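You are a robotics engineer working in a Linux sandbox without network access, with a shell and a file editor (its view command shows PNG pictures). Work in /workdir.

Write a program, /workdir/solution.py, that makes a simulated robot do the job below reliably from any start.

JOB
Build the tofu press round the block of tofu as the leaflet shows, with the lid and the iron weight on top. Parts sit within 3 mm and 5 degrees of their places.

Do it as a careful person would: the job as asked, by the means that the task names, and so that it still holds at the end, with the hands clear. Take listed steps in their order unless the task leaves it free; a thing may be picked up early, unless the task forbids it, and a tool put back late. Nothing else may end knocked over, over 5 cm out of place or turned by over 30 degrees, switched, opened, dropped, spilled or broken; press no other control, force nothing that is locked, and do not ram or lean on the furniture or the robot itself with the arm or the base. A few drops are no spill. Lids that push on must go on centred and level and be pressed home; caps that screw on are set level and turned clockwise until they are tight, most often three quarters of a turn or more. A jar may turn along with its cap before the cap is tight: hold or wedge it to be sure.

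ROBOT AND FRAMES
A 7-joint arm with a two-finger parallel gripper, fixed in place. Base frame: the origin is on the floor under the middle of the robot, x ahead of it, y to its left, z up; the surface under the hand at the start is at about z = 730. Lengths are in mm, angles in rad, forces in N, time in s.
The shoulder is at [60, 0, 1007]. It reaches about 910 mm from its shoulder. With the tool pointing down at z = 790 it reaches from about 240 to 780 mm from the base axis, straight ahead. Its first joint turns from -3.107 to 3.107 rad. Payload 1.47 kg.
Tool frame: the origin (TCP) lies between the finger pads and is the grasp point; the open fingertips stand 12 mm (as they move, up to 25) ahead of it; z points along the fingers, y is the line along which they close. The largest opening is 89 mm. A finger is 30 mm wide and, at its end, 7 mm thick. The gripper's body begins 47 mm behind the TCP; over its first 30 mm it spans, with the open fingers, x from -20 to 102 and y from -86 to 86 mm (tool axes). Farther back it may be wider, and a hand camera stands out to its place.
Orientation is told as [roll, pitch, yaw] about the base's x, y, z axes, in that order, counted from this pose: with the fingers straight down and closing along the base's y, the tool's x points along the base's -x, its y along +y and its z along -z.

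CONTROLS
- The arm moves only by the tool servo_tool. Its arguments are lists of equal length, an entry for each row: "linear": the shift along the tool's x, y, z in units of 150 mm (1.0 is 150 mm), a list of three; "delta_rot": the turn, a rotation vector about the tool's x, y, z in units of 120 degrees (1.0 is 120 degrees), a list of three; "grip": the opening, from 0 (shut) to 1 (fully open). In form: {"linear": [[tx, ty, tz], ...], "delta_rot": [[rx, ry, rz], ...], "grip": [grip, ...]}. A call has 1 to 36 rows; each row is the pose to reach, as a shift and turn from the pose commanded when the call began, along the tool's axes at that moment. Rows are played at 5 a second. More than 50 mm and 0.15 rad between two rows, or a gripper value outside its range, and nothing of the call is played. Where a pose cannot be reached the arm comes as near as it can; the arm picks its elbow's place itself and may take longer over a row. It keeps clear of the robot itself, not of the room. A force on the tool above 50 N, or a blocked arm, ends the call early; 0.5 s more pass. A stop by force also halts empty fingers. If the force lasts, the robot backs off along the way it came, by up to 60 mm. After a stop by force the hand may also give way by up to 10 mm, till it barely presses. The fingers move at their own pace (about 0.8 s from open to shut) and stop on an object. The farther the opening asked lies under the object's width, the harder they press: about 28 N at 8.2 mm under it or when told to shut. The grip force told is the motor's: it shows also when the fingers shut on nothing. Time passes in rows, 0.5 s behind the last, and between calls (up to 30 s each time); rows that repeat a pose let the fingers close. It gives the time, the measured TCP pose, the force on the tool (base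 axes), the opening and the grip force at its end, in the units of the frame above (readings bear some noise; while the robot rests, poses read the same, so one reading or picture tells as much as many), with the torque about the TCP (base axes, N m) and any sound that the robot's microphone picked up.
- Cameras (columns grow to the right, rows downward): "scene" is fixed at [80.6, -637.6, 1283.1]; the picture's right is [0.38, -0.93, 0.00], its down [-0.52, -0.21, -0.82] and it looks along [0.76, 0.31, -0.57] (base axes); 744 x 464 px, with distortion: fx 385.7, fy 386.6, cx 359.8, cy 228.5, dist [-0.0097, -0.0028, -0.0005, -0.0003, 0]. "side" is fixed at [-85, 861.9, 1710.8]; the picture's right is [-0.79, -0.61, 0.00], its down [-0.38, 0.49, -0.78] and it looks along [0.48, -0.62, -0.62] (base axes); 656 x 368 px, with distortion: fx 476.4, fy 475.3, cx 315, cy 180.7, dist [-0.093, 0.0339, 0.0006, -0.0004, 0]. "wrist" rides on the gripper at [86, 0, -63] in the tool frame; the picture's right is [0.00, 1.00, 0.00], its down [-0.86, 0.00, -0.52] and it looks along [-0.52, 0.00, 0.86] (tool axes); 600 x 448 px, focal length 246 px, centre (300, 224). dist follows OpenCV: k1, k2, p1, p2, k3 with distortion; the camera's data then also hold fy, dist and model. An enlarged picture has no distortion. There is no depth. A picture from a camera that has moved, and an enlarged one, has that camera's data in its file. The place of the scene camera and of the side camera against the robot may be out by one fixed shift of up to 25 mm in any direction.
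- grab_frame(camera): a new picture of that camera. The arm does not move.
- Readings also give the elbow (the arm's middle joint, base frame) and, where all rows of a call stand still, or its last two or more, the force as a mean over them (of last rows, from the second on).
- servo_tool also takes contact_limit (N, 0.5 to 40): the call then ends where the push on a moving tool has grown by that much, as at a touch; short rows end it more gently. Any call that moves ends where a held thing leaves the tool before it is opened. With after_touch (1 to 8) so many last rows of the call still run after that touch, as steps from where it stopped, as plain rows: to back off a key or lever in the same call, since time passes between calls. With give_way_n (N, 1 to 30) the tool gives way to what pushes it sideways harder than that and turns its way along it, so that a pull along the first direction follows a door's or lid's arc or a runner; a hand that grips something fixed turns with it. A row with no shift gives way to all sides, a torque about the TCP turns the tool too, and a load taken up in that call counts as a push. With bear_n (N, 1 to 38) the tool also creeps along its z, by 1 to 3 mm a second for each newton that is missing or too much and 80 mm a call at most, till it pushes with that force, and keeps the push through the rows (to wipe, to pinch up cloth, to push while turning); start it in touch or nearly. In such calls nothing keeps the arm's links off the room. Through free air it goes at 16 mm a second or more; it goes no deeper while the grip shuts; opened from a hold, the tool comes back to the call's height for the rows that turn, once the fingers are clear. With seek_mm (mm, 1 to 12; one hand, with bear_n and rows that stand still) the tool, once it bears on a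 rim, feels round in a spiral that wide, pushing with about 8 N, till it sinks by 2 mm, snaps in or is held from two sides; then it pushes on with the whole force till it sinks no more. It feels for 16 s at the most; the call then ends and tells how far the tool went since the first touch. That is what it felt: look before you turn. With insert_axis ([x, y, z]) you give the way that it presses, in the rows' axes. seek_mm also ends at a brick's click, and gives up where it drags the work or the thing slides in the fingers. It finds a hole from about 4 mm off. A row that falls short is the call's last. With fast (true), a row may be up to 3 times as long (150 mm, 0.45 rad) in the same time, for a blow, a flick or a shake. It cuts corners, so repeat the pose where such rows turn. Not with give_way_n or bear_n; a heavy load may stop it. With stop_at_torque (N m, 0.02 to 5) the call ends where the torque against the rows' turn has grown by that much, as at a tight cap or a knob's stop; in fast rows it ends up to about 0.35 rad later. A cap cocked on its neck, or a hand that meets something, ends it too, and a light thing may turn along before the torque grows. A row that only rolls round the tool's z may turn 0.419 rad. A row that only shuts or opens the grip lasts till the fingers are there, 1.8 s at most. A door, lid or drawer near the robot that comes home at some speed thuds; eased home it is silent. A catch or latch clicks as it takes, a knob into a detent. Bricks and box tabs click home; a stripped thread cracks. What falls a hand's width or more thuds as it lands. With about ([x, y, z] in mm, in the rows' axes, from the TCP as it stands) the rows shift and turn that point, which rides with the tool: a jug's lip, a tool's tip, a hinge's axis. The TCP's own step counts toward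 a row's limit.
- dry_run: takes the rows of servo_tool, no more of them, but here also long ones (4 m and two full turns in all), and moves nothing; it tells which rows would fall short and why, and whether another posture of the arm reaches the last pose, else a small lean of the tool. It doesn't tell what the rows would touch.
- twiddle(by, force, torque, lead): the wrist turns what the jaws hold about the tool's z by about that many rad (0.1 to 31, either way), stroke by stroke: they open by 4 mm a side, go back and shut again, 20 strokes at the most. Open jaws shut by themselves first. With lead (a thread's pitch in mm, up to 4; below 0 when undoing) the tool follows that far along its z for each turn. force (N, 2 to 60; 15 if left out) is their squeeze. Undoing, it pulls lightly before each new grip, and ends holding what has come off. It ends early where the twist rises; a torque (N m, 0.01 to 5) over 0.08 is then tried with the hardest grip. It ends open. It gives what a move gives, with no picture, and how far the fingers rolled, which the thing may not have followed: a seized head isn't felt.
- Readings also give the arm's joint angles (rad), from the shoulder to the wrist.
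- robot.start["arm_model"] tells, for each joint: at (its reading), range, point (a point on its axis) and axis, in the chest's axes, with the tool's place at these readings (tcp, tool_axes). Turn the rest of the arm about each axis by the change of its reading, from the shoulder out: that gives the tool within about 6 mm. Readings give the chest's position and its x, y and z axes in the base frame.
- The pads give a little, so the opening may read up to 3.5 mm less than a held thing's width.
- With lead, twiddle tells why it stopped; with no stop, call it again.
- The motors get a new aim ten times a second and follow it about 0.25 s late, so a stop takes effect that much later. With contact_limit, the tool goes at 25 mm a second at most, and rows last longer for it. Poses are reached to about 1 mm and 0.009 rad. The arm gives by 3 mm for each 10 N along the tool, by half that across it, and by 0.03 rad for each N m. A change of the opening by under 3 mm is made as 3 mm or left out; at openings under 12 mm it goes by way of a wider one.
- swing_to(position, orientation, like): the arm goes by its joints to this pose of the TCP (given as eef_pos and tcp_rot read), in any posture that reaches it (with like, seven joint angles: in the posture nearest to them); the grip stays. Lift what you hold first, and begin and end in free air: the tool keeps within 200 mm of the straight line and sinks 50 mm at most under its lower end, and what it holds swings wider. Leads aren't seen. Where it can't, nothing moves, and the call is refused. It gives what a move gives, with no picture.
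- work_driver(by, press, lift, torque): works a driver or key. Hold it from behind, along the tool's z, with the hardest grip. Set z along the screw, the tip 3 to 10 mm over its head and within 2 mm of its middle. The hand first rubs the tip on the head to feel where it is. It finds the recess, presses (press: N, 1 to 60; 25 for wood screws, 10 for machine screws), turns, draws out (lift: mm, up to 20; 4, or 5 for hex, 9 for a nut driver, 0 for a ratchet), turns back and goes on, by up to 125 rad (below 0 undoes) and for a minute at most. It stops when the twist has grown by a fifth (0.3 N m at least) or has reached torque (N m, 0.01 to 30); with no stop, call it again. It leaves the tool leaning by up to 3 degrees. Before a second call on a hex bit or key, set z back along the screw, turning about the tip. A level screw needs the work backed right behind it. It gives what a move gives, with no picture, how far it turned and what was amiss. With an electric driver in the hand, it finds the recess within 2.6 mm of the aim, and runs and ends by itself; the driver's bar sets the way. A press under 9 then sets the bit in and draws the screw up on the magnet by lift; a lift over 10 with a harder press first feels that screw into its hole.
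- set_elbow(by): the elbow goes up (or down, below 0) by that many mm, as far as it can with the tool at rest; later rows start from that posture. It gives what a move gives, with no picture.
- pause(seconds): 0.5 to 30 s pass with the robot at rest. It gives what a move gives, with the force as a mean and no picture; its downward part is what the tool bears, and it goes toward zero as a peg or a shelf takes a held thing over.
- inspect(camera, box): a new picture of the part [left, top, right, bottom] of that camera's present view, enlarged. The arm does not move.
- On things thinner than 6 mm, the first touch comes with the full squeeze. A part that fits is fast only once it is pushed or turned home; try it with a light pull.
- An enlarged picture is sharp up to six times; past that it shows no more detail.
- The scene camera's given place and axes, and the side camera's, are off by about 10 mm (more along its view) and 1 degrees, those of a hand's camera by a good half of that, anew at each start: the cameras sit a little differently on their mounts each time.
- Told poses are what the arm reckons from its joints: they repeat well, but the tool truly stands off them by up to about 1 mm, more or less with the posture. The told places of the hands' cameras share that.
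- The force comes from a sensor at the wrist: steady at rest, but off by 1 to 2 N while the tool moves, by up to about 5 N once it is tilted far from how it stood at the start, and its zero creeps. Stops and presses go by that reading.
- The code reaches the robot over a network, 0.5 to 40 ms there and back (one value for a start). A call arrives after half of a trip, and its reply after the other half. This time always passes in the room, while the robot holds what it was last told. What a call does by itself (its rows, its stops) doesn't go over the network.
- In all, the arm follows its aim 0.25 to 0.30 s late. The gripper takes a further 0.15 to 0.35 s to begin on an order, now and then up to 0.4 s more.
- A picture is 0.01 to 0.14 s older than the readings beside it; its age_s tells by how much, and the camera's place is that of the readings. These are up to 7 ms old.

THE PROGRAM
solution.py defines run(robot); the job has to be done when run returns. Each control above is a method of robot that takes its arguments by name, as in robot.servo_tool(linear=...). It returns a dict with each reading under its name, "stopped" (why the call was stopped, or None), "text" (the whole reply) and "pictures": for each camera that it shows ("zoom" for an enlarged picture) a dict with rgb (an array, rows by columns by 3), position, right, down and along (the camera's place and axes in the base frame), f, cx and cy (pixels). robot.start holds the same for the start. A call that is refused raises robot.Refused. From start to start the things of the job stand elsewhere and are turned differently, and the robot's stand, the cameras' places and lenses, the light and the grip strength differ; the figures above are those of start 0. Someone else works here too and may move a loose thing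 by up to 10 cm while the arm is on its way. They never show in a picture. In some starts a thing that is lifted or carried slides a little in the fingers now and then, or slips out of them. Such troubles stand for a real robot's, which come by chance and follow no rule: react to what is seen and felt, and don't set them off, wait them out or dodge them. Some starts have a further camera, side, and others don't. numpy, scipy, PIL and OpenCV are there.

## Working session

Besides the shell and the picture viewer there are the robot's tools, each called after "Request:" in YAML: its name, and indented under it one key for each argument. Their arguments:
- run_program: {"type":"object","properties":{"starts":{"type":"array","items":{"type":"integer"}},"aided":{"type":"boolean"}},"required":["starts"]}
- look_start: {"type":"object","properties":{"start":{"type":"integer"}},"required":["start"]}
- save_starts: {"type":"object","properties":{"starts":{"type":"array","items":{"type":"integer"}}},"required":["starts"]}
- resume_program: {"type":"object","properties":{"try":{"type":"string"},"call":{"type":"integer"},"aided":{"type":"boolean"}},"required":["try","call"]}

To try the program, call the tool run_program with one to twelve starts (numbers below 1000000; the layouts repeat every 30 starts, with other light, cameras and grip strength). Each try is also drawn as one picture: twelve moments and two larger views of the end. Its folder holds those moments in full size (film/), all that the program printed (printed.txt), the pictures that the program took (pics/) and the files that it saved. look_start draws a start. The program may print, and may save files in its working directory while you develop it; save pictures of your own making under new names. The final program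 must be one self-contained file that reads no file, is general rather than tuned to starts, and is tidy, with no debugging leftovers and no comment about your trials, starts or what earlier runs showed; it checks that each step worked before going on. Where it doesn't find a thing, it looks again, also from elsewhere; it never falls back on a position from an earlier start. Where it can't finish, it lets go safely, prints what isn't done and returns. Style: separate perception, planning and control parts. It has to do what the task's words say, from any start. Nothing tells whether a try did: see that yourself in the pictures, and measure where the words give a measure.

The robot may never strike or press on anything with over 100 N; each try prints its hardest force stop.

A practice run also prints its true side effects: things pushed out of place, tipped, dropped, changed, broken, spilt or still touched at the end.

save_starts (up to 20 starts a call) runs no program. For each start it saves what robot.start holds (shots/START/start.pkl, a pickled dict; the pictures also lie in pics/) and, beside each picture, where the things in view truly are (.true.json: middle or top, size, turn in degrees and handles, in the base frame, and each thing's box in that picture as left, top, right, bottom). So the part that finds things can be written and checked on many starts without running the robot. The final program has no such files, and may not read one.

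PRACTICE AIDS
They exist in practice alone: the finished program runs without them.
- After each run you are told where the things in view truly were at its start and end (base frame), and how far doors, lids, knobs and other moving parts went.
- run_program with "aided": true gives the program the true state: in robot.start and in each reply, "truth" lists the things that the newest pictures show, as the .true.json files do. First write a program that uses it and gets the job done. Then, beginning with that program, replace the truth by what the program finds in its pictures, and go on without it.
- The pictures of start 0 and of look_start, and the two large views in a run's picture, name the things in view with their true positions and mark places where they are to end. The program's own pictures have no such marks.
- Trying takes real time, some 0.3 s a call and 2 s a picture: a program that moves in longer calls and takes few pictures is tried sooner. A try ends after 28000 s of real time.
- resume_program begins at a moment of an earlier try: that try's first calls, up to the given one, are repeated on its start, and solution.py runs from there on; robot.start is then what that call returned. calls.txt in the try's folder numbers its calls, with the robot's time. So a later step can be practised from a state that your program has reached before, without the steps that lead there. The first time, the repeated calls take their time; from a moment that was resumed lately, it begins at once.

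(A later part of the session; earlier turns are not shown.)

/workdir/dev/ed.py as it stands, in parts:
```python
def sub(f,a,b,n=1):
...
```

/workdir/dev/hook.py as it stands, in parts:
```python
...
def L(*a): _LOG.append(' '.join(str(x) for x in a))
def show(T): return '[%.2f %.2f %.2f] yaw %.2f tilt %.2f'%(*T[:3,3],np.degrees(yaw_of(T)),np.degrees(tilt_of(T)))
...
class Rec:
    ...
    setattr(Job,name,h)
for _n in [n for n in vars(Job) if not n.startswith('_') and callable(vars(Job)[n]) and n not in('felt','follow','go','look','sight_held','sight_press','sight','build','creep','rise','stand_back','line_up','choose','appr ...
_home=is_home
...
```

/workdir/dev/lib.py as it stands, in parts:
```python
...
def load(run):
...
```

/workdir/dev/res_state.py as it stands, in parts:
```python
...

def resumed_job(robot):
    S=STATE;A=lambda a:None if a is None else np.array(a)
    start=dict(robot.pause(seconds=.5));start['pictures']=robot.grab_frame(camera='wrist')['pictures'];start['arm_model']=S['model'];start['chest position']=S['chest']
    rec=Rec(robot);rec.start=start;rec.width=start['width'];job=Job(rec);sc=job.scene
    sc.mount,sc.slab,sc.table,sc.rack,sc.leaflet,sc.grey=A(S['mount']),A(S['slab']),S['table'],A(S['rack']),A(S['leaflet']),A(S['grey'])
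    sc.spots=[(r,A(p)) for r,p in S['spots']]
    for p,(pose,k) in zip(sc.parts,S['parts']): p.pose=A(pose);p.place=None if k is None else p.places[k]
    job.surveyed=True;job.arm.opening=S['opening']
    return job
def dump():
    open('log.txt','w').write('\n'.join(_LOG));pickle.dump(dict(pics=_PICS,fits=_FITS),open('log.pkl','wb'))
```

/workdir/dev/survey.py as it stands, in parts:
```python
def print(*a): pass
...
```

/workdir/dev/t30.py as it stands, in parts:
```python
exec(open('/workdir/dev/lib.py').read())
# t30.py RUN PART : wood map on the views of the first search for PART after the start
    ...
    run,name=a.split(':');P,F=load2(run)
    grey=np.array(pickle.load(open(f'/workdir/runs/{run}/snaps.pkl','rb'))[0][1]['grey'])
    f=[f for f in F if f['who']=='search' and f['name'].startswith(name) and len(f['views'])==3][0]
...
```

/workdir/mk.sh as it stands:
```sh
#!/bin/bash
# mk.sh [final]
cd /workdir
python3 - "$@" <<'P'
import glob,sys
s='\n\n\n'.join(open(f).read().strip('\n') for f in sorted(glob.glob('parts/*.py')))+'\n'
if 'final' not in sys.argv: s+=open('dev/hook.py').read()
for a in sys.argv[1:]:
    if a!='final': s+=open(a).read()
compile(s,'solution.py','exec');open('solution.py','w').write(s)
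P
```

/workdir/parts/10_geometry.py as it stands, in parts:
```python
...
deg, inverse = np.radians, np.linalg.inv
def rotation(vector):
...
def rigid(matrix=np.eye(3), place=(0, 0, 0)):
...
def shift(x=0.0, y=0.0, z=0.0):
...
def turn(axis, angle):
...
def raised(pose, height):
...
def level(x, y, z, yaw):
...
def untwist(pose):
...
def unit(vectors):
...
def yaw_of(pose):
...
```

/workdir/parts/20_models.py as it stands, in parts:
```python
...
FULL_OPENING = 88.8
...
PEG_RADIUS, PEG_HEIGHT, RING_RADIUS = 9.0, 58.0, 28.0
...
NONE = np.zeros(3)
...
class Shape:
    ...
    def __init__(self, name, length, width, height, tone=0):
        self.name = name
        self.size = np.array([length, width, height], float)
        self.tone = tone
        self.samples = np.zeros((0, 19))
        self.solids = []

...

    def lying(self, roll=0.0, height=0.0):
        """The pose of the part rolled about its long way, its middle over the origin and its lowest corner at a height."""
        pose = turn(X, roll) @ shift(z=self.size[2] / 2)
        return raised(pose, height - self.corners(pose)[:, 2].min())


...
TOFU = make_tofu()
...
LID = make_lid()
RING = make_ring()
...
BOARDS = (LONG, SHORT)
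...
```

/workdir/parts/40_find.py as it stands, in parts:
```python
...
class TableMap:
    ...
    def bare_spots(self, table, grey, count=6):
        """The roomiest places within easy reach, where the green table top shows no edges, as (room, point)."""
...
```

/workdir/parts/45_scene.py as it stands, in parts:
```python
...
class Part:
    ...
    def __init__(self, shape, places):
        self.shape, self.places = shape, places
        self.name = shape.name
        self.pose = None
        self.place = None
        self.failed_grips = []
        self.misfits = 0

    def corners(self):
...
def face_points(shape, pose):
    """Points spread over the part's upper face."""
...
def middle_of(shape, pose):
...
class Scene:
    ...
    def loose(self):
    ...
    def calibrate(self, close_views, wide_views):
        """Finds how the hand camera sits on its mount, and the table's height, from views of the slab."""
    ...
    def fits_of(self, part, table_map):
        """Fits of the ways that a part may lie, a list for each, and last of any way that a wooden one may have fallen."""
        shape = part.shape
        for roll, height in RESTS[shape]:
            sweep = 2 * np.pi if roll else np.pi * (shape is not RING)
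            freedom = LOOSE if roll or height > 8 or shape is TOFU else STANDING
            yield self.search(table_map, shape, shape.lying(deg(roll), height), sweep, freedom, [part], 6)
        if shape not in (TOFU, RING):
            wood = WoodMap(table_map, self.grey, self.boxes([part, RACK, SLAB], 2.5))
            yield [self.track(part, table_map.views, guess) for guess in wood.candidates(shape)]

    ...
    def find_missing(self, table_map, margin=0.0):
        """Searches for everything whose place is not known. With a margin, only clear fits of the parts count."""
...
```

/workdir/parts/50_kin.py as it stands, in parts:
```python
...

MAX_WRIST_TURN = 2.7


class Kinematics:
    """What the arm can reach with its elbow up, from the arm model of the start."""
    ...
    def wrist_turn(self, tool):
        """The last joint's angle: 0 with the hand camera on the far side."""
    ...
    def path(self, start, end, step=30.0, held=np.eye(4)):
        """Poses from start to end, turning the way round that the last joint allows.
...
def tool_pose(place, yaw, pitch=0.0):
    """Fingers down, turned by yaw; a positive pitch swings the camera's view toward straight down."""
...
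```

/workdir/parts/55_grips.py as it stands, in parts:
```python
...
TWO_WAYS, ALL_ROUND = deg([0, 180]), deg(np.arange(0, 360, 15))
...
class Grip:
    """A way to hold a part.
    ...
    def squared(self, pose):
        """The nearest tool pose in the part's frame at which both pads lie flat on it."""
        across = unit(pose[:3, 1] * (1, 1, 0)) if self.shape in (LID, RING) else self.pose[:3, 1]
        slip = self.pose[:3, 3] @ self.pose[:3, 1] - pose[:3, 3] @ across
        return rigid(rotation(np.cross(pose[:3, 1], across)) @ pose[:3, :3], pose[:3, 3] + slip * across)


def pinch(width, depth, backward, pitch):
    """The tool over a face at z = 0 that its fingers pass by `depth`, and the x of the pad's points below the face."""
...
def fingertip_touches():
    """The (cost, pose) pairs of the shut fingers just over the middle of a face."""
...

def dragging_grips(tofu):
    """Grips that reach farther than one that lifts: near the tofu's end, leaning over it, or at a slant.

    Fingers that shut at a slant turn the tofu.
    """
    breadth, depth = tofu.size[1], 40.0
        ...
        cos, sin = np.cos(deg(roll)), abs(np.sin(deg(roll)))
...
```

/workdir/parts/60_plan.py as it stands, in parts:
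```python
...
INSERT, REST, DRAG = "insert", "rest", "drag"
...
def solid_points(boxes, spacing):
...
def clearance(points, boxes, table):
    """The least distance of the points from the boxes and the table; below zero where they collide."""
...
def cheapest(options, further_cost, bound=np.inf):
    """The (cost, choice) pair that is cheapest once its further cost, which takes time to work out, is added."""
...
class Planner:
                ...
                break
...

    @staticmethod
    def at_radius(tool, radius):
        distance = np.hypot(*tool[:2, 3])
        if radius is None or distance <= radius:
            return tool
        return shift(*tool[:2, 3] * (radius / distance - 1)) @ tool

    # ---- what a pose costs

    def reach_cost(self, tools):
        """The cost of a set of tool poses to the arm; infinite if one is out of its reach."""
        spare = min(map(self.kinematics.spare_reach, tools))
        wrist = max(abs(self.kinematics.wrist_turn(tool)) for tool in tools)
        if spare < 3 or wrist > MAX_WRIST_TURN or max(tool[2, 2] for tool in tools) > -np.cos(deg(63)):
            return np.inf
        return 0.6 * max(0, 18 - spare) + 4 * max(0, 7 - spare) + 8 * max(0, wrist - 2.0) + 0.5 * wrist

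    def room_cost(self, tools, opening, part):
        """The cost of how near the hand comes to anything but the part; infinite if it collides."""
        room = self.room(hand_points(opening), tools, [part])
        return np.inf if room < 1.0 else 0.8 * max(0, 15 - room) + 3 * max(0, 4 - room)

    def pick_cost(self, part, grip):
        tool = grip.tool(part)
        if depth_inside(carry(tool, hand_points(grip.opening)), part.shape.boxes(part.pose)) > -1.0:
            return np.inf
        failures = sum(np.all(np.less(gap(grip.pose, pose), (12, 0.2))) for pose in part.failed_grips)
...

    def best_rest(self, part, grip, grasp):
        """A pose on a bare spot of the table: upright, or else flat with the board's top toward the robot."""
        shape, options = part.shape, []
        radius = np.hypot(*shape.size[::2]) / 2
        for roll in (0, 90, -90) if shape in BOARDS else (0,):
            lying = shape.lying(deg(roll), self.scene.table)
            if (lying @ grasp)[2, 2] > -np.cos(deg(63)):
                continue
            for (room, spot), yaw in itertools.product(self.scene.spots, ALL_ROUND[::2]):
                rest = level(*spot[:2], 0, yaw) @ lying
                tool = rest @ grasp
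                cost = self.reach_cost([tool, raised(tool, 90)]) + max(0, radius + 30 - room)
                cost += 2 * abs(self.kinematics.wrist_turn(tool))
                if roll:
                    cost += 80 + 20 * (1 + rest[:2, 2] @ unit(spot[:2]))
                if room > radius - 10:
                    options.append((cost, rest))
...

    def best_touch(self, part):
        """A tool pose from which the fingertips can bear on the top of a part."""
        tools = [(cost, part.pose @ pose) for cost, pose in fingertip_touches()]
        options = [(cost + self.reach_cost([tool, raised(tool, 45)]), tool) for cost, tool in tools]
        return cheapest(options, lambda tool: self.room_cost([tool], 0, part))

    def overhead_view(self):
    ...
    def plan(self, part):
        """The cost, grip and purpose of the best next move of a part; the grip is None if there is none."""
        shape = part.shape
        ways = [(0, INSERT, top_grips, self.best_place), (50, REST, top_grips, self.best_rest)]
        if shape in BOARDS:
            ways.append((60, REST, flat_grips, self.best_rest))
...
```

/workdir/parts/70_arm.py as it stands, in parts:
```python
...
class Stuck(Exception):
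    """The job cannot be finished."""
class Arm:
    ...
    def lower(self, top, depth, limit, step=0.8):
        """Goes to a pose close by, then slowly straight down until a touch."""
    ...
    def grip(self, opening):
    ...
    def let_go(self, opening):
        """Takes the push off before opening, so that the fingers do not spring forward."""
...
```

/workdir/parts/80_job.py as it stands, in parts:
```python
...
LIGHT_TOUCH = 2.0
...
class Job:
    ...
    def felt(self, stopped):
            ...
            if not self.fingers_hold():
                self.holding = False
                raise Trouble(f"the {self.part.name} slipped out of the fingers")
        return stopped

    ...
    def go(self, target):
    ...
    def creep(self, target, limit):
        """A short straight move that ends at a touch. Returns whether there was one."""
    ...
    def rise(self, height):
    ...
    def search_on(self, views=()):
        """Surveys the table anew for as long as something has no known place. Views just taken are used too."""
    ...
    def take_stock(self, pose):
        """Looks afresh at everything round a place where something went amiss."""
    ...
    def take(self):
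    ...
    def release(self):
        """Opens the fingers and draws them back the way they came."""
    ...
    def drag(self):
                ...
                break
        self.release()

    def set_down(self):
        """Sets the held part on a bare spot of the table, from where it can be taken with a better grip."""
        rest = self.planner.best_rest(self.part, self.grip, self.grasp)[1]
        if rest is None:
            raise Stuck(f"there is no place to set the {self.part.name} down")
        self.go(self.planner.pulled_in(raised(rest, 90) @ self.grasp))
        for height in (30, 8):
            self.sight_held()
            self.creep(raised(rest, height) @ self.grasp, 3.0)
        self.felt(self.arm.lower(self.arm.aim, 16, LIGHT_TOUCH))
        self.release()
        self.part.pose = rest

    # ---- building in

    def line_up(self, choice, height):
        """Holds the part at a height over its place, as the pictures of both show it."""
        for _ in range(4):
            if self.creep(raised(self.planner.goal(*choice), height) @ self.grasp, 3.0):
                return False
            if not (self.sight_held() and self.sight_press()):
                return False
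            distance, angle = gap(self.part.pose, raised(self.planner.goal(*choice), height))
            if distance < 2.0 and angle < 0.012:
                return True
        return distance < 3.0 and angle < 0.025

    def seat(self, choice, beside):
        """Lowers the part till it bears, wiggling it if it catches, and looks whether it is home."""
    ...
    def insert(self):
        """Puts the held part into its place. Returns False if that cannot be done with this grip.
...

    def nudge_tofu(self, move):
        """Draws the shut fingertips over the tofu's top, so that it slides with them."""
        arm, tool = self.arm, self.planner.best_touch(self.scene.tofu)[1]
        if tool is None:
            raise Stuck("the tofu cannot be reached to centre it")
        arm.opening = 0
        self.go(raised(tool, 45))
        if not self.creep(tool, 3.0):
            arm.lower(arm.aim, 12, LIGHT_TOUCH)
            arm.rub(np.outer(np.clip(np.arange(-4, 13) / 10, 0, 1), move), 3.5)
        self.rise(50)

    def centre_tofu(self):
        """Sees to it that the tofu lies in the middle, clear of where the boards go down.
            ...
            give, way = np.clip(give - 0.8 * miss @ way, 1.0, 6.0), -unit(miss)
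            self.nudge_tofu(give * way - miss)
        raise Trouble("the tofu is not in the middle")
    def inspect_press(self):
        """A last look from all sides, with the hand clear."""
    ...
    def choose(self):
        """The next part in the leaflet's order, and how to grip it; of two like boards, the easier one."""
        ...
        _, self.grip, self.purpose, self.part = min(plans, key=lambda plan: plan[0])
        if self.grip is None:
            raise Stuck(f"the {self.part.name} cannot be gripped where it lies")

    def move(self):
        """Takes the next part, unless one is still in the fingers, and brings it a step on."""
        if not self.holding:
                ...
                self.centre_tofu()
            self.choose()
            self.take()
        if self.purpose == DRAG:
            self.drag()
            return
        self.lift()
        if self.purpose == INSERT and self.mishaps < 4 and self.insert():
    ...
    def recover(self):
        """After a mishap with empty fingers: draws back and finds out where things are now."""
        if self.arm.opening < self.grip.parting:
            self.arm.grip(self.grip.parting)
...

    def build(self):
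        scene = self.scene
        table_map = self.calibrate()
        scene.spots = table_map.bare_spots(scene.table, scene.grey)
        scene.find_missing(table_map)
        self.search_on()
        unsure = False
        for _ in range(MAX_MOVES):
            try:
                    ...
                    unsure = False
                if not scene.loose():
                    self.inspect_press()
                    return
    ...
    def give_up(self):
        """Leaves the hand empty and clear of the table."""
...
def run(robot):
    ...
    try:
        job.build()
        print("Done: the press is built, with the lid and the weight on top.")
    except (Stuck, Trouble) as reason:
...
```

```bash
cd /workdir && cp -r parts parts_bak42 && cat dev/ed.py && cat > dev/e1.py <<'E'
import sys; sys.path.insert(0,'/workdir/dev')
from ed import sub
sub('20','''    def lying(self, roll=0.0, height=0.0):
        """The pose of the part rolled about its long way, its middle over the origin and its lowest corner at a height."""
        pose = turn(X, roll) @ shift(z=self.size[2] / 2)
''','''    def lying(self, attitude, height=0.0):
        """The pose of the part, turned like `attitude`, with its middle over the origin and its lowest corner at a height."""
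        pose = rigid(attitude[:3, :3]) @ shift(z=self.size[2] / 2)
''')
sub('20','''        self.tone = tone
        self.samples''','''        self.thin_way = np.eye(3)[np.argmin(self.size)]
        self.tone = tone
        self.samples''')
sub('45','shape.lying(deg(roll), height)','shape.lying(turn(X, deg(roll)), height)')
sub('55','''        across = unit(pose[:3, 1] * (1, 1, 0)) if self.shape in (LID, RING) else self.pose[:3, 1]
''','''        on_barrel = self.shape in (LID, RING) and abs(self.pose[2, 1]) < 0.5
        across = unit(pose[:3, 1] * (1, 1, 0)) if on_barrel else self.pose[:3, 1]
''')
sub('55','''def dragging_grips(tofu):''','''def edge_grips(shape):
    """Grips across the thickness of a part that stands or leans on an edge."""
    normal, is_round = shape.thin_way, shape is RING
    width = normal @ shape.size
    opening = min(width + 24, FULL_OPENING)
    for angle in ALL_ROUND[::1 if is_round else 6]:
        outward = rotation(normal * angle) @ X
        along = np.cross(normal, outward)
        reach, span = (RING_RADIUS, 0) if is_round else np.abs([outward @ shape.size, along @ shape.size]) / 2
        edge = rigid(np.c_[along, normal, outward], outward * reach - Z * shape.size[2] / 2)
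        pitches = (0,) if is_round else range(-45, 46, 15)
        for backward, pitch, offset in itertools.product((False, True), pitches, {0, -0.6 * span, 0.6 * span}):
            pose, bite = pinch(width, 34 if shape is TOFU else 22, backward, pitch)
            yield Grip(shape, edge @ shift(offset - bite.mean()) @ pose, width, opening, opening,
                       0.3 * abs(pitch) + 0.2 * abs(offset) + 0.1 * reach)


def dragging_grips(tofu):''')
sub('60','''    def best_rest(self, part, grip, grasp):
        """A pose on a bare spot of the table: upright, or else flat with the board's top toward the robot."""
        shape, options = part.shape, []
        radius = np.hypot(*shape.size[::2]) / 2
        for roll in (0, 90, -90) if shape in BOARDS else (0,):
            lying = shape.lying(deg(roll), self.scene.table)
            if (lying @ grasp)[2, 2] > -np.cos(deg(63)):
                continue
            for (room, spot), yaw in itertools.product(self.scene.spots, ALL_ROUND[::2]):
                rest = level(*spot[:2], 0, yaw) @ lying
                tool = rest @ grasp
                cost = self.reach_cost([tool, raised(tool, 90)]) + max(0, radius + 30 - room)
                cost += 2 * abs(self.kinematics.wrist_turn(tool))
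                if roll:
                    cost += 80 + 20 * (1 + rest[:2, 2] @ unit(spot[:2]))
''','''    @staticmethod
    def attitudes(shape, grasp):
        """The (cost, attitude) pairs in which a held part can be left: upright, flat, or leaning so that it tips flat."""
        plain = [(80 * abs(roll), turn(X, roll * np.pi / 2)) for roll in ((0, 1, -1) if shape in BOARDS else (0,))]
        plain = [(cost, attitude) for cost, attitude in plain if (attitude @ grasp)[2, 2] < -np.cos(MAX_TOOL_TILT)]
        if plain:
            return plain
        leaning = [turn(X, deg(roll)) @ tool_pose(NONE, 0, deg(pitch)) @ inverse(grasp)
                   for roll, pitch in itertools.product((-45, 45), (0, 20))]
        ups = [attitude[2, :3] @ shape.thin_way for attitude in leaning]
        return [(100, attitude) for attitude, up in zip(leaning, ups) if (up if shape is LID else abs(up)) > 0.6]

    def best_rest(self, part, grip, grasp):
        """A pose on a bare spot of the table; a board that cannot stand there has its top toward the robot."""
        shape, options = part.shape, []
        radius = np.hypot(*shape.size[::2]) / 2
        for detour, attitude in self.attitudes(shape, grasp):
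            lying = shape.lying(attitude, self.scene.table)
            for (room, spot), yaw in itertools.product(self.scene.spots, ALL_ROUND[::2]):
                rest = level(*spot[:2], 0, yaw) @ lying
                tool = rest @ grasp
                cost = detour + self.reach_cost([tool, raised(tool, 90)]) + max(0, radius + 30 - room)
                cost += 2 * abs(self.kinematics.wrist_turn(tool))
                if detour and shape in BOARDS:
                    cost += 20 * (1 + rest[:2, 2] @ unit(spot[:2]))
''')
sub('60','> -np.cos(deg(63)):\n            return np.inf','> -np.cos(MAX_TOOL_TILT):\n            return np.inf')
sub('50','MAX_WRIST_TURN = 2.7\n','MAX_WRIST_TURN = 2.7\nMAX_TOOL_TILT = deg(63)\n')
sub('60','''    def best_touch(self, part):
        """A tool pose from which the fingertips can bear on the top of a part."""
        tools = [(cost, part.pose @ pose) for cost, pose in fingertip_touches()]
        options = [(cost + self.reach_cost([tool, raised(tool, 45)]), tool) for cost, tool in tools]
        return cheapest(options, lambda tool: self.room_cost([tool], 0, part))
''','''    def best_touch(self, part, move):
        """A tool pose from which the fingertips can bear on the upper face of a part and draw it along."""
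        def way(tool):
            return [raised(tool, 45), *(shift(*move * share) @ tool for share in np.linspace(0, 1, 4))]

        face = level(*face_points(part.shape, part.pose).mean(0), yaw_of(part.pose))
        options = [(cost + self.reach_cost(way(face @ pose)), face @ pose) for cost, pose in fingertip_touches()]
        return cheapest(options, lambda tool: self.room_cost(way(tool), 0, part))

    def best_shove(self, part):
        """A shift that brings a part which lies flat into the open, and within easy reach."""
        points, boxes = solid_points(part.shape.boxes(part.pose), 12), self.scene.boxes([part])
        middle, options = middle_of(part.shape, part.pose), []
        needed = min(clearance(points, boxes, -np.inf), 5.0) - 2.0
        for distance, heading in itertools.product((40, 80, 120), ALL_ROUND):
            move = rotation(Z * heading) @ X * distance
            rooms = [clearance(points + move * share, boxes, -np.inf) for share in np.linspace(0.1, 1, 6)]
            if min(rooms) > needed:
                beyond = max(0, abs(np.hypot(*(middle + move)[:2]) - 520) - 80)
                options.append((max(0, 60 - rooms[-1]) + 0.1 * distance + 0.4 * beyond, move))
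        if abs(part.pose[2, :3] @ part.shape.thin_way) < np.cos(deg(35)):
            return np.inf, None
        return cheapest(options, lambda move: self.best_touch(part, move)[0])
''')
sub('60','''(50, REST, top_grips, self.best_rest)]
''','''(50, REST, top_grips, self.best_rest),
                (75, REST, edge_grips, self.best_rest)]
''')
sub('80','''        self.holding = False
        self.arm.let_go(self.grip.parting)
''','''        parting, self.holding, self.grip = self.grip.parting, False, None
        self.arm.let_go(parting)
''')
sub('80','''        self.release()
        self.part.pose = rest
''','''        self.release()
        self.part.pose = rest
        if np.abs(rest[2, :3]).max() < 0.99:
            self.part.pose = None
            self.take_stock(rest)

    def rub(self, part, move):
        """Draws the shut fingertips over a part's upper face, so that it slides with them."""
        arm, tool = self.arm, self.planner.best_touch(part, move)[1]
        if tool is None:
            raise Stuck(f"the {part.name} cannot be reached")
        arm.opening, steps = 0, max(10, int(np.linalg.norm(move) / 4.2))
        self.go(raised(tool, 45))
        if not self.creep(tool, 3.0):
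            arm.lower(arm.aim, 12, LIGHT_TOUCH)
            arm.rub(np.outer(np.clip(np.arange(-4, steps + 3) / steps, 0, 1), move), 3.5)
        self.rise(50)

    def shove(self):
        """Slides a part that cannot be gripped where it lies into the open. Either way it is then looked for anew."""
        part, move = self.part, self.planner.best_shove(self.part)[1]
        part.shoves += 1
        if part.shoves > 5:
            raise Stuck(f"the {part.name} cannot be gripped where it lies")
        if move is not None:
            self.rub(part, move)
            part.pose = shift(*move) @ part.pose
        expected, part.pose = part.pose, None
        self.take_stock(expected)
''')
sub('80','''    def nudge_tofu(self, move):
        """Draws the shut fingertips over the tofu's top, so that it slides with them."""
        arm, tool = self.arm, self.planner.best_touch(self.scene.tofu)[1]
        if tool is None:
            raise Stuck("the tofu cannot be reached to centre it")
        arm.opening = 0
        self.go(raised(tool, 45))
        if not self.creep(tool, 3.0):
            arm.lower(arm.aim, 12, LIGHT_TOUCH)
            arm.rub(np.outer(np.clip(np.arange(-4, 13) / 10, 0, 1), move), 3.5)
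        self.rise(50)

''','')
sub('80','self.nudge_tofu(give * way - miss)','self.rub(tofu, give * way - miss)')
sub('80','''        if self.grip is None:
            raise Stuck(f"the {self.part.name} cannot be gripped where it lies")

    def move''','''
    def move''')
sub('80','''            self.choose()
            self.take()
''','''            self.choose()
            if self.grip is None:
                self.shove()
                return
            self.take()
''')
sub('80','if self.arm.opening < self.grip.parting:','if self.grip and self.arm.opening < self.grip.parting:')
sub('45','        self.misfits = 0\n','        self.misfits = self.shoves = 0\n')
E
python3 dev/e1.py && ./mk.sh && cat dev/lib.py dev/tr.py sm cl; ls runs | tail -12
```

```text
def sub(f,a,b,n=1):
    import glob
    f=glob.glob('/workdir/parts/%s*'%f)[0] if len(f)==2 else f
    s=open(f).read();assert a in s,(f,a);open(f,'w').write(s.replace(a,b,n))
import glob,pickle,sys,time
for _f in sorted(glob.glob('/workdir/parts/[1-6]*.py')): exec(compile(open(_f).read(),_f,'exec'))
from mont import mont
np.set_printoptions(precision=3,suppress=True,linewidth=200)
def draw(view,mount,items,blockers=(),k=1,gam=.7):
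    im=cv2.resize((255*(view.rgb[...,::-1]/255.)**gam).astype(np.uint8),None,fx=k,fy=k,interpolation=cv2.INTER_CUBIC)
    for shape,pose in items:
        e=Edges(view,mount,shape,pose,blockers)
        if len(e)<1: continue
        e.search(1.5);m,s=e.misses(mount,pose,1.2)
        for p,q in zip(e.pixels,s):
            cv2.circle(im,tuple(np.round(((p+.5)*k-.5)*16).astype(int).tolist()),16,(255,0,0) if q>.5 else (0,0,255),-1,cv2.LINE_AA,4)
    return im
def show(T): return '[%.2f %.2f %.2f] yaw %.2f tilt %.2f'%(*T[:3,3],np.degrees(yaw_of(T)),np.degrees(tilt_of(T)))
def edge_stats(shape,pose,views,mount,blockers=()):
    """mean outward miss per straight edge group"""
    out={}
    for v in views:
        e=Edges(v,mount,shape,pose,blockers)
        if len(e)<6: continue
        e.search(2);m,s=e.misses(mount,pose,1.0);J=e.jacobian(mount,pose)[:,:3]
        for p,mm,ss,j in zip(e.points,m,s,J):
            if ss<.2: continue
            i=np.argmin(np.linalg.norm(shape.samples[:,:3]-p,axis=1));t=abs(shape.samples[i,3:6]);q=abs(shape.samples[i,:3])
            if max(t)>.99999 and shape is not RING and np.hypot(*q[:2])>12:
                ax=int(np.argmax(t));key=tuple('*' if a==ax else round(float(q[a]),1) for a in range(3));d=np.sign(p)*(np.arange(3)!=ax)*[1,1,0]
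            else: key=('r',round(float(np.hypot(*q[:2])),1),round(float(q[2]),1) if t[2]<.5 else '*');d=p*[1,1,0]
            out.setdefault(key,[]).append(mm*np.sign(j@d))
    for k,v in sorted(out.items(),key=str): print('   ',k,len(v),'%.2f +- %.2f'%(np.median(v),np.std(v)))
def load(run):
    L=pickle.load(open(glob.glob(f'/workdir/runs/{run}/log.pkl')[-1],'rb'))
    for l in L:
        l['pic']['rgb']=cv2.imdecode(l['pic'].pop('png'),1);l['view']=View(l['pic'],l['width'])
    return L
def truths(L):
    T={}
    for l in L:
        g={}
        for t in l['truth'] or []: g.setdefault(t['name'].split()[0],[]).append(t)
        for k,v in g.items():
            if len(v)>len(T.get(k,[])): T[k]=v
    return T
def truepose(t): return level(t['centre'][0],t['centre'][1],t['foot_top_z'][1],deg(t['yaw']))
def load2(run):
    D=pickle.load(open(glob.glob(f'/workdir/runs/{run}/log.pkl')[-1],'rb'))
    for l in D['pics']:
        l['pic']['rgb']=cv2.imdecode(l['pic'].pop('png'),1);l['view']=View(l['pic'],l['width'])
    S={s.name:s for s in (SLAB,TOFU,LONG,SHORT,LID,RING,LEAFLET)}
    for f in D['fits']:
        f['V']=[D['pics'][i]['view'] for i in f['views']]
        if f['samples'] is None: f['shape']=S[f['name']]
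        else: s=Shape(f['name'],1,1,1);s.samples=f['samples'];s.solids=f['solids'];f['shape']=s
    return D['pics'],D['fits']
import pickle,sys,glob
# tr.py NAME RUN... : truth history with exact name
for run in sys.argv[2:]:
    D=pickle.load(open(f'/workdir/runs/{run}/log.pkl','rb'));last=None;o=[]
    for p in D['pics']:
        c=[(t['centre'],t.get('yaw'),t.get('tilt')) for t in p['truth'] or [] if sys.argv[1] in t['name'] and 'plate' not in t['name'] and ('press' not in t['name'] or 'press' in sys.argv[1])]
        if c and c!=last: o.append('#%d %s'%(p['n'],c));last=c
    print(run,'\n  '+'\n  '.join(o[:14]))
#!/bin/bash
# sm RUN... : short summary
for r in "$@"; do echo "== $r"; grep -E "^> (take|nudge_tofu|seat|take_stock|survey|views_round|set_down|drag|give_up)|^!|HOME|bear_n|left the tool|sound|Traceback|Error|^real" /workdir/runs/$r/log.txt | sed -E 's/\(0.00 0.00 0.00 \| 0.00 0.00 0.00\)//; s/ servo rows / r/; s/ err .*//; s/ yaw .*//; s/\.([0-9])[0-9]/.\1/g' | awk '/^> seat/{n++;next} /^!/{t=$0; sub(/^! Trouble in [a-z_]* /,"",t); if(t==l)next; l=t; print; next} {l=""} /HOME (adopt|inspect_press) .* True/&&!V{next} {print}' V=$V | cut -c1-150; done
#!/bin/bash
# cl RUN FROM TO [fits]
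python3 - "$@" <<'P'
import sys,re
run,a,b=sys.argv[1],int(sys.argv[2]),int(sys.argv[3]);fits=len(sys.argv)>4;n=0
for l in open(f'/workdir/runs/{run}/log.txt'):
    l=l.rstrip();m=re.match(r'\s+#(\d+) ',l)
    if m:n=int(m[1])
    if a<=n<=b:
        if l.startswith('  fit') and not fits: continue
        l=re.sub(r'stopped in row (\d+): the force on the tool changed.*got',r'TOUCH\1',l);l=re.sub(r"\{.contact_limit.: ([0-9.]*)\}",r'cl\1',l)
        l=l.replace(' servo rows ',' r').replace('; the commanded pose is now the measured one','');l=re.sub(r' err .*','',l);l=re.sub(r' +',' ',l)
        print(l[:200])
P
039_start38
039_start4
039_start40
039_start41
039_start48
040_start38
041_start32
041_start44
041_start46
041_start49
041_start68
041_start70
```

```bash
cd /workdir && for r in 49 46 68 70; do echo == $r; grep -nE "^SNAP|FORCED|^! |TRUTH" runs/041_start$r/log.txt | tail -14 | cut -c1-150; cat runs/041_start$r/printed.txt | tail -4; done
```

```text
== 49
180:   TRUTH long mould board [561.0, 77.0, 858.0] -132.0 tilt 0
184:   TRUTH long mould board [561.0, 77.0, 803.0] -132.0 tilt 0
191:   TRUTH long mould board [561.0, 77.0, 787.0] -132.0 tilt 0
203:SNAP 169
219:   TRUTH short mould board [499.0, 373.0, 887.0] -118.0 tilt 0
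223:   TRUTH short mould board [629.0, 98.0, 897.0] 138.0 tilt 0
226:   TRUTH short mould board [629.0, 99.0, 872.0] 138.0 tilt 0
230:   TRUTH short mould board [630.0, 99.0, 833.0] 138.0 tilt 0
237:   TRUTH short mould board [629.0, 98.0, 791.0] 138.0 tilt 0
249:SNAP 206
265:   TRUTH short mould board [545.0, 349.0, 887.0] -118.0 tilt 0
269:! Trouble in insert the short board slipped out of the fingers
276:   TRUTH short mould board [518.0, 151.0, 734.0] -141.0 tilt 90
297:SNAP 233
FORCED DROP ('tofu', 0) 0.47
Trying again: the tofu slipped out of the fingers.
Trying again: the short board slipped out of the fingers.
Not done, because the short board cannot be gripped where it lies. Not in place: short board, lid, ring weight
== 46
178:   TRUTH long mould board [616.0, 447.0, 888.0] -71.0 tilt 0
182:   TRUTH long mould board [524.0, 168.0, 882.0] -166.0 tilt 0
185:   TRUTH long mould board [524.0, 169.0, 857.0] -166.0 tilt 0
189:   TRUTH long mould board [524.0, 169.0, 802.0] -166.0 tilt 0
197:   TRUTH long mould board [524.0, 168.0, 787.0] -166.0 tilt 0
209:SNAP 174
225:   TRUTH short mould board [471.0, 400.0, 886.0] -71.0 tilt 3
229:   TRUTH short mould board [593.0, 150.0, 898.0] -76.0 tilt 0
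232:   TRUTH short mould board [593.0, 150.0, 872.0] -76.0 tilt 0
236:   TRUTH short mould board [593.0, 149.0, 834.0] -76.0 tilt 0
242:   TRUTH short mould board [593.0, 149.0, 791.0] -76.0 tilt 0
254:SNAP 210
276:   TRUTH short mould board [562.0, 275.0, 796.0] 106.0 tilt 141
307:SNAP 256
FORCED DROP ('tofu', 0) 0.8
Trying again: the tofu slipped out of the fingers.
Trying again: the short board slipped out of the fingers.
Not done, because the short board cannot be gripped where it lies. Not in place: short board, lid, ring weight
== 68
338:   TRUTH short mould board [610.0, 107.0, 833.0] 102.0 tilt 0
344:   TRUTH short mould board [611.0, 107.0, 791.0] 102.0 tilt 0
356:SNAP 289
372:   TRUTH pressing lid [474.0, 142.0, 884.0] 34.0 tilt 0
377:   TRUTH pressing lid [672.0, 120.0, 925.0] 12.0 tilt 0
380:   TRUTH pressing lid [672.0, 120.0, 900.0] 12.0 tilt 0
385:   TRUTH pressing lid [672.0, 120.0, 871.0] 12.0 tilt 0
398:   TRUTH pressing lid [673.0, 120.0, 839.0] 13.0 tilt 0
403:SNAP 322
414:   TRUTH iron ring weight [687.0, -291.0, 865.0] 56.0 tilt 0
418:! FORCED DROP ('ring weight', 6) 0.7032271261582862
421:! Trouble in insert the ring weight slipped out of the fingers
428:   TRUTH iron ring weight [814.0, -125.0, 757.0] -58.0 tilt 90
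438:SNAP 348
Trying again: the short board slipped out of the fingers.
FORCED DROP ('ring weight', 6) 0.7
Trying again: the ring weight slipped out of the fingers.
Not done, because the ring weight cannot be gripped where it lies. Not in place: ring weight
== 70
337:   TRUTH short mould board [316.0, 442.0, 885.0] -120.0 tilt 0
341:   TRUTH short mould board [553.0, -4.0, 896.0] -170.0 tilt 0
344:   TRUTH short mould board [552.0, -4.0, 871.0] -169.0 tilt 0
348:   TRUTH short mould board [553.0, -5.0, 833.0] -169.0 tilt 0
354:   TRUTH short mould board [552.0, -5.0, 791.0] -170.0 tilt 0
366:SNAP 288
382:   TRUTH short mould board [499.0, 345.0, 884.0] -112.0 tilt 0
408:SNAP 324
424:   TRUTH pressing lid [732.0, -81.0, 884.0] 139.0 tilt 0
429:! FORCED DROP ('lid', 5) 0.9003785329417607
432:! Trouble in insert the lid slipped out of the fingers
439:   TRUTH pressing lid [551.0, 50.0, 861.0] 99.0 tilt 0
453:SNAP 353
465:! Trouble in nudge_tofu the tofu cannot be reached to centre it
Trying again: the tofu slipped out of the fingers.
FORCED DROP ('lid', 5) 0.9
Trying again: the lid slipped out of the fingers.
Not done, because the tofu cannot be reached to centre it. Not in place: lid, ring weight
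```

```bash
cd /workdir && cat > dev/e2.py <<'E'
import sys; sys.path.insert(0,'/workdir/dev')
from ed import sub
sub('80','''    def build(self):
        scene = self.scene
        table_map = self.calibrate()
        scene.spots = table_map.bare_spots(scene.table, scene.grey)
        scene.find_missing(table_map)
        self.search_on()
        unsure = False
''','''    def explore(self):
        scene = self.scene
        table_map = self.calibrate()
        scene.spots = table_map.bare_spots(scene.table, scene.grey)
        scene.find_missing(table_map)
        self.search_on()

    def build(self):
        unsure = False
''')
sub('80','''                if not scene.loose():
                    self.inspect_press()''','''                if not self.scene.loose():
                    self.inspect_press()''')
sub('80','''        job.build()
''','''        job.explore()
        job.build()
''')
sub('dev/hook.py',"'sight','build',","'sight','build','explore',")
E
python3 dev/e2.py
cat > dev/mkres.py <<'E'
"""mkres.py RUN:SNAP ... : writes dev/res_state.py with the scenes as they were at those calls, and resumed_job()"""
import pickle,sys,re
SS=[]
for a in sys.argv[1:]:
    run,snap=a.split(':');S=dict(pickle.load(open(f'/workdir/runs/{run}/snaps.pkl','rb')))[int(snap)]
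    for l in open(f'/workdir/runs/{run}/log.txt'):
        m=re.match(r'\s+#(\d+) .* pos \[([^\]]*)\]',l)
        if m and int(m[1])<=int(snap): S['pos']=[float(x) for x in m[2].split()]
    SS.append(S)
open('/workdir/dev/res_state.py','w').write('\nSTATES=%r\n'%SS+'''
def resumed_job(robot):
    A=lambda a:None if a is None else np.array(a)
    start=dict(robot.pause(seconds=.5));S=min(STATES,key=lambda S:np.linalg.norm(np.subtract(S['pos'],start['eef_pos'])))
    start['pictures']=robot.grab_frame(camera='wrist')['pictures'];start['arm_model']=S['model'];start['chest position']=S['chest']
    rec=Rec(robot);rec.start=start;rec.width=start['width'];job=Job(rec);sc=job.scene
    sc.mount,sc.slab,sc.table,sc.rack,sc.leaflet,sc.grey=A(S['mount']),A(S['slab']),S['table'],A(S['rack']),A(S['leaflet']),A(S['grey'])
    sc.spots=[(r,A(p)) for r,p in S['spots']]
    for p,(pose,k) in zip(sc.parts,S['parts']): p.pose=A(pose);p.place=None if k is None else p.places[k]
    job.surveyed=True;job.arm.opening=S['opening']
    return job
def dump():
    open('log.txt','w').write('\\n'.join(_LOG));pickle.dump(dict(pics=_PICS,fits=_FITS),open('log.pkl','wb'));pickle.dump(_SNAPS,open('snaps.pkl','wb'))
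''')
E
cat > dev/cont.py <<'E'

def run(robot):
    job=resumed_job(robot)
    try:
        job.part=job.scene.loose()[0];p=job.part.pose;job.part.pose=None;job.take_stock(p)
        job.build();print('Done')
    except (Stuck,Trouble) as e: job.give_up();print('Not done',e)
    except Exception: L(traceback.format_exc());print(traceback.format_exc()[-600:])
    finally: dump()
E
python3 dev/mkres.py 041_start49:233 041_start46:256 041_start68:348 041_start70:353 && ./mk.sh dev/res_state.py dev/cont.py
cat > dev/t40.py <<'E'
from lib import *
import pickle
def scene_of(run,snap):
    S=dict(pickle.load(open(f'/workdir/runs/{run}/snaps.pkl','rb')))[int(snap)]
    A=lambda a:None if a is None else np.array(a)
    sc=Scene()
    sc.mount,sc.slab,sc.table,sc.rack,sc.leaflet,sc.grey=A(S['mount']),A(S['slab']),S['table'],A(S['rack']),A(S['leaflet']),A(S['grey'])
    sc.spots=[(r,A(p)) for r,p in S['spots']]
    for p,(pose,k) in zip(sc.parts,S['parts']): p.pose=A(pose);p.place=None if k is None else p.places[k]
    return sc,Planner(sc,Kinematics({'arm_model':S['model'],'chest position':np.array(S['chest'])}))
if __name__=='__main__':
  for a in sys.argv[1:]:
    sc,pl=scene_of(*a.split(':'));part=sc.loose()[0];t=time.time()
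    c,g,p=pl.plan(part);print(a,part.name,show(part.pose),c,p,g and (g.width,untwist(g.pose)),time.time()-t)
    if g is None: t=time.time();print(pl.best_shove(part),time.time()-t)
    elif p==REST: r=pl.best_rest(part,g,g.pose);print(r[0],show(r[1]))
E
cd dev && PYTHONPATH=$PYTHONPATH:/workdir python3 t40.py 041_start49:233 041_start46:256 041_start68:348 041_start70:353
```

```text
041_start49:233 short board [540.15 124.77 732.57] yaw 39.41 tilt 90.23 inf None None 0.6805920600891113
(np.float64(10.723906855667126), array([-80.,   0.,   0.])) 0.20281982421875
041_start46:256 short board [551.69 523.02 743.37] yaw -160.74 tilt 90.26 inf None None 0.2605865001678467
(np.float64(98.93111352086382), array([-84.853, -84.853,   0.   ])) 0.17864727973937988
041_start68:348 ring weight [801.57 -134.54 753.90] yaw -56.15 tilt 93.00 183.4714954405621 rest (np.float64(30.0), array([-21.68 ,  21.68 , -15.   ,   1.482,   0.614,   0.614])) 0.753028392791748
101.88480619137212 [320.61 510.00 770.37] yaw 54.74 tilt 45.00
041_start70:353 lid [551.11 49.59 837.19] yaw 98.69 tilt 0.07 2.6253095091023098 insert (18, array([ 0.   ,  0.   , 45.   ,  2.221, -2.221, -0.   ])) 0.44643712043762207
```

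Request:
resume_program:
  try: "041_start49"
  call: 233
  aided: true

```text
start 49: the program ran to its end; ended at 738 s after 209 calls; force stops 0; side effects: none; picture: runs/042_start49/film.png
truly, at the start (base frame, mm): grooved stone slab middle [587.0, 53.0, 743.0], turned -132.0 degrees; firm tofu block middle [451.0, -150.0, 760.0], turned -151.0 degrees; long mould board middle [592.0, 324.0, 777.0], turned -118.0 degrees; short mould board middle [500.0, 373.0, 773.0], turned -118.0 degrees; long mould board middle [638.0, 300.0, 777.0], turned -118.0 degrees; short mould board middle [546.0, 348.0, 773.0], turned -118.0 degrees; pressing lid middle [751.0, -281.0, 765.0], turned 39.0 degrees; iron ring weight middle [616.0, -342.0, 745.0], turned 96.0 degrees; board holder middle [569.0, 336.0, 740.0], turned -118.0 degrees
truly, at the end (base frame, mm): grooved stone slab middle [587.0, 53.0, 743.0], turned -132.0 degrees; firm tofu block middle [588.0, 53.0, 780.0], turned -132.0 degrees; long mould board middle [614.0, 28.0, 787.0], turned -132.0 degrees; short mould board middle [629.0, 98.0, 791.0], turned 138.0 degrees; long mould board middle [560.0, 77.0, 787.0], turned -132.0 degrees; short mould board middle [545.0, 6.0, 791.0], turned -42.0 degrees; pressing lid middle [587.0, 52.0, 839.0], turned 47.0 degrees; iron ring weight middle [588.0, 52.0, 831.0], turned 81.0 degrees; blue tofu plate middle [539.0, -178.0, 734.0], turned -83.0 degrees; leaflet middle [923.0, 16.0, 863.0], turned -94.0 degrees; board holder middle [569.0, 336.0, 740.0], turned -118.0 degrees
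Done
```

Request:
resume_program:
  try: "041_start46"
  call: 256
  aided: true

```text
start 46: the program ran to its end; ended at 1364 s after 917 calls; force stops 0; side effects: none; picture: runs/043_start46/film.png
truly, at the start (base frame, mm): grooved stone slab middle [532.0, 133.0, 743.0], turned 14.0 degrees; firm tofu block middle [535.0, -324.0, 754.0], turned 0.0 degrees; long mould board middle [571.0, 433.0, 777.0], turned -71.0 degrees; short mould board middle [473.0, 400.0, 773.0], turned -71.0 degrees; long mould board middle [621.0, 450.0, 777.0], turned -71.0 degrees; short mould board middle [522.0, 417.0, 773.0], turned -71.0 degrees; pressing lid middle [732.0, -130.0, 765.0], turned 165.0 degrees; iron ring weight middle [696.0, -16.0, 745.0], turned -170.0 degrees; blue tofu plate middle [555.0, -90.0, 734.0], turned -90.0 degrees
truly, at the end (base frame, mm): grooved stone slab middle [532.0, 133.0, 743.0], turned 14.0 degrees; firm tofu block middle [533.0, 134.0, 780.0], turned 15.0 degrees; long mould board middle [541.0, 97.0, 787.0], turned -166.0 degrees; short mould board middle [593.0, 148.0, 791.0], turned -76.0 degrees; long mould board middle [523.0, 168.0, 787.0], turned -166.0 degrees; short mould board middle [360.0, -262.0, 734.0], turned -134.0 degrees; pressing lid middle [732.0, -130.0, 765.0], turned 165.0 degrees; iron ring weight middle [696.0, -16.0, 745.0], turned -170.0 degrees; blue tofu plate middle [555.0, -90.0, 734.0], turned -90.0 degrees
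refused (row 6 steps farther than a row can; nothing moved).
Trying again: a move was refused (row 6 steps farther than a row can; nothing moved).
Trying again: a move was refused (row 6 steps farther than a row can; nothing moved).
Trying again: a move was refused (row 6 steps farther than a row can; nothing moved).
Trying again: a move was refused (row 6 steps farther than a row can; nothing moved).
Trying again: a move was refused (row 6 steps farther than a row can; nothing moved).
Trying again: a move was refused (row 6 steps farther than a row can; nothing moved).
Trying again: a move was refused (row 6 steps farther than a row can; nothing moved).
Trying again: a move was refused (row 6 steps farther than a row can; nothing moved).
Trying again: a move was refused (row 6 steps farther than a row can; nothing moved).
Trying again: a move was refused (row 6 steps farther than a row can; nothing moved).
Trying again: a move was refused (row 6 steps farther than a row can; nothing moved).
Trying again: a move was refused (row 6 steps farther than a row can; nothing moved).
Trying again: a move was refused (row 6 steps farther than a row can; nothing moved).
Trying again: a move was refused (row 6 steps farther than a row can; nothing moved).
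Trying again: a move was refused (row 6 steps farther than a row can; nothing moved).
Trying again: a move was refused (row 6 steps farther than a row can; nothing moved).
Trying again: a move was refused (row 6 steps farther than a row can; nothing moved).
Trying again: a move was refused (row 6 steps farther than a row can; nothing moved).
Trying again: a move was refused (row 6 steps farther than a row can; nothing moved).
Trying again: a move was refused (row 6 steps farther than a row can; nothing moved).
Trying again: a move was refused (row 6 steps farther than a row can; nothing moved).
Trying again: a move was refused (row 6 steps farther than a row can; nothing moved).
Trying again: a move was refused (row 6 steps farther than a row can; nothing moved).
Trying again: a move was refused (row 6 steps farther than a row can; nothing moved).
Trying again: a move was refused (row 6 steps farther than a row can; nothing moved).
Trying again: a move was refused (row 6 steps farther than a row can; nothing moved).
Trying again: a move was refused (row 6 steps farther than a row can; nothing moved).
Trying again: a move was refused (row 6 steps farther than a row can; nothing moved).
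Not done too many tries failed
```

Request:
resume_program:
  try: "041_start68"
  call: 348
  aided: true

```text
start 68: the program ran to its end; ended at 687 s after 81 calls; force stops 0; side effects: none; picture: runs/044_start68/film.png
truly, at the start (base frame, mm): grooved stone slab middle [671.0, 121.0, 743.0], turned -168.0 degrees; firm tofu block middle [549.0, -258.0, 758.0], turned -11.0 degrees; long mould board middle [573.0, 320.0, 777.0], turned -89.0 degrees; short mould board middle [469.0, 318.0, 773.0], turned -89.0 degrees; long mould board middle [625.0, 320.0, 777.0], turned -89.0 degrees; short mould board middle [521.0, 319.0, 773.0], turned -89.0 degrees; pressing lid middle [475.0, 142.0, 765.0], turned 34.0 degrees; iron ring weight middle [687.0, -292.0, 745.0], turned 56.0 degrees; board holder middle [547.0, 319.0, 740.0], turned -89.0 degrees
truly, at the end (base frame, mm): grooved stone slab middle [671.0, 121.0, 743.0], turned -168.0 degrees; firm tofu block middle [672.0, 121.0, 780.0], turned 12.0 degrees; long mould board middle [679.0, 85.0, 787.0], turned -168.0 degrees; short mould board middle [732.0, 133.0, 791.0], turned 102.0 degrees; long mould board middle [664.0, 156.0, 787.0], turned -168.0 degrees; short mould board middle [611.0, 107.0, 791.0], turned 102.0 degrees; pressing lid middle [672.0, 119.0, 839.0], turned 13.0 degrees; iron ring weight middle [672.0, 120.0, 831.0], turned -99.0 degrees; leaflet middle [936.0, 24.0, 863.0], turned -91.0 degrees; board holder middle [546.0, 319.0, 740.0], turned -90.0 degrees; blue tofu plate middle [555.0, -140.0, 734.0], turned -90.0 degrees
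Trying again: the ring weight slipped out of the fingers.
Done
```

Request:
resume_program:
  try: "041_start70"
  call: 353
  aided: true

```text
start 70: the program ran to its end; ended at 648 s after 82 calls; force stops 0; side effects: none; picture: runs/045_start70/film.png
truly, at the start (base frame, mm): grooved stone slab middle [540.0, 57.0, 743.0], turned 101.0 degrees; firm tofu block middle [736.0, 165.0, 754.0], turned 9.0 degrees; long mould board middle [548.0, 326.0, 777.0], turned -111.0 degrees; short mould board middle [451.0, 364.0, 773.0], turned -111.0 degrees; long mould board middle [597.0, 307.0, 777.0], turned -111.0 degrees; short mould board middle [500.0, 345.0, 773.0], turned -111.0 degrees; pressing lid middle [732.0, -81.0, 765.0], turned 138.0 degrees; iron ring weight middle [349.0, -49.0, 745.0], turned 89.0 degrees; board holder middle [524.0, 336.0, 740.0], turned -111.0 degrees
truly, at the end (base frame, mm): grooved stone slab middle [540.0, 57.0, 743.0], turned 101.0 degrees; firm tofu block middle [540.0, 57.0, 780.0], turned -80.0 degrees; long mould board middle [576.0, 64.0, 787.0], turned 101.0 degrees; short mould board middle [552.0, -5.0, 791.0], turned -170.0 degrees; long mould board middle [504.0, 50.0, 787.0], turned 101.0 degrees; short mould board middle [529.0, 119.0, 791.0], turned -170.0 degrees; pressing lid middle [540.0, 57.0, 839.0], turned 101.0 degrees; iron ring weight middle [540.0, 57.0, 831.0], turned 111.0 degrees; blue tofu plate middle [555.0, -190.0, 734.0], turned -90.0 degrees; board holder middle [524.0, 336.0, 740.0], turned -111.0 degrees; leaflet middle [953.0, 61.0, 863.0], turned -91.0 degrees
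Done
```

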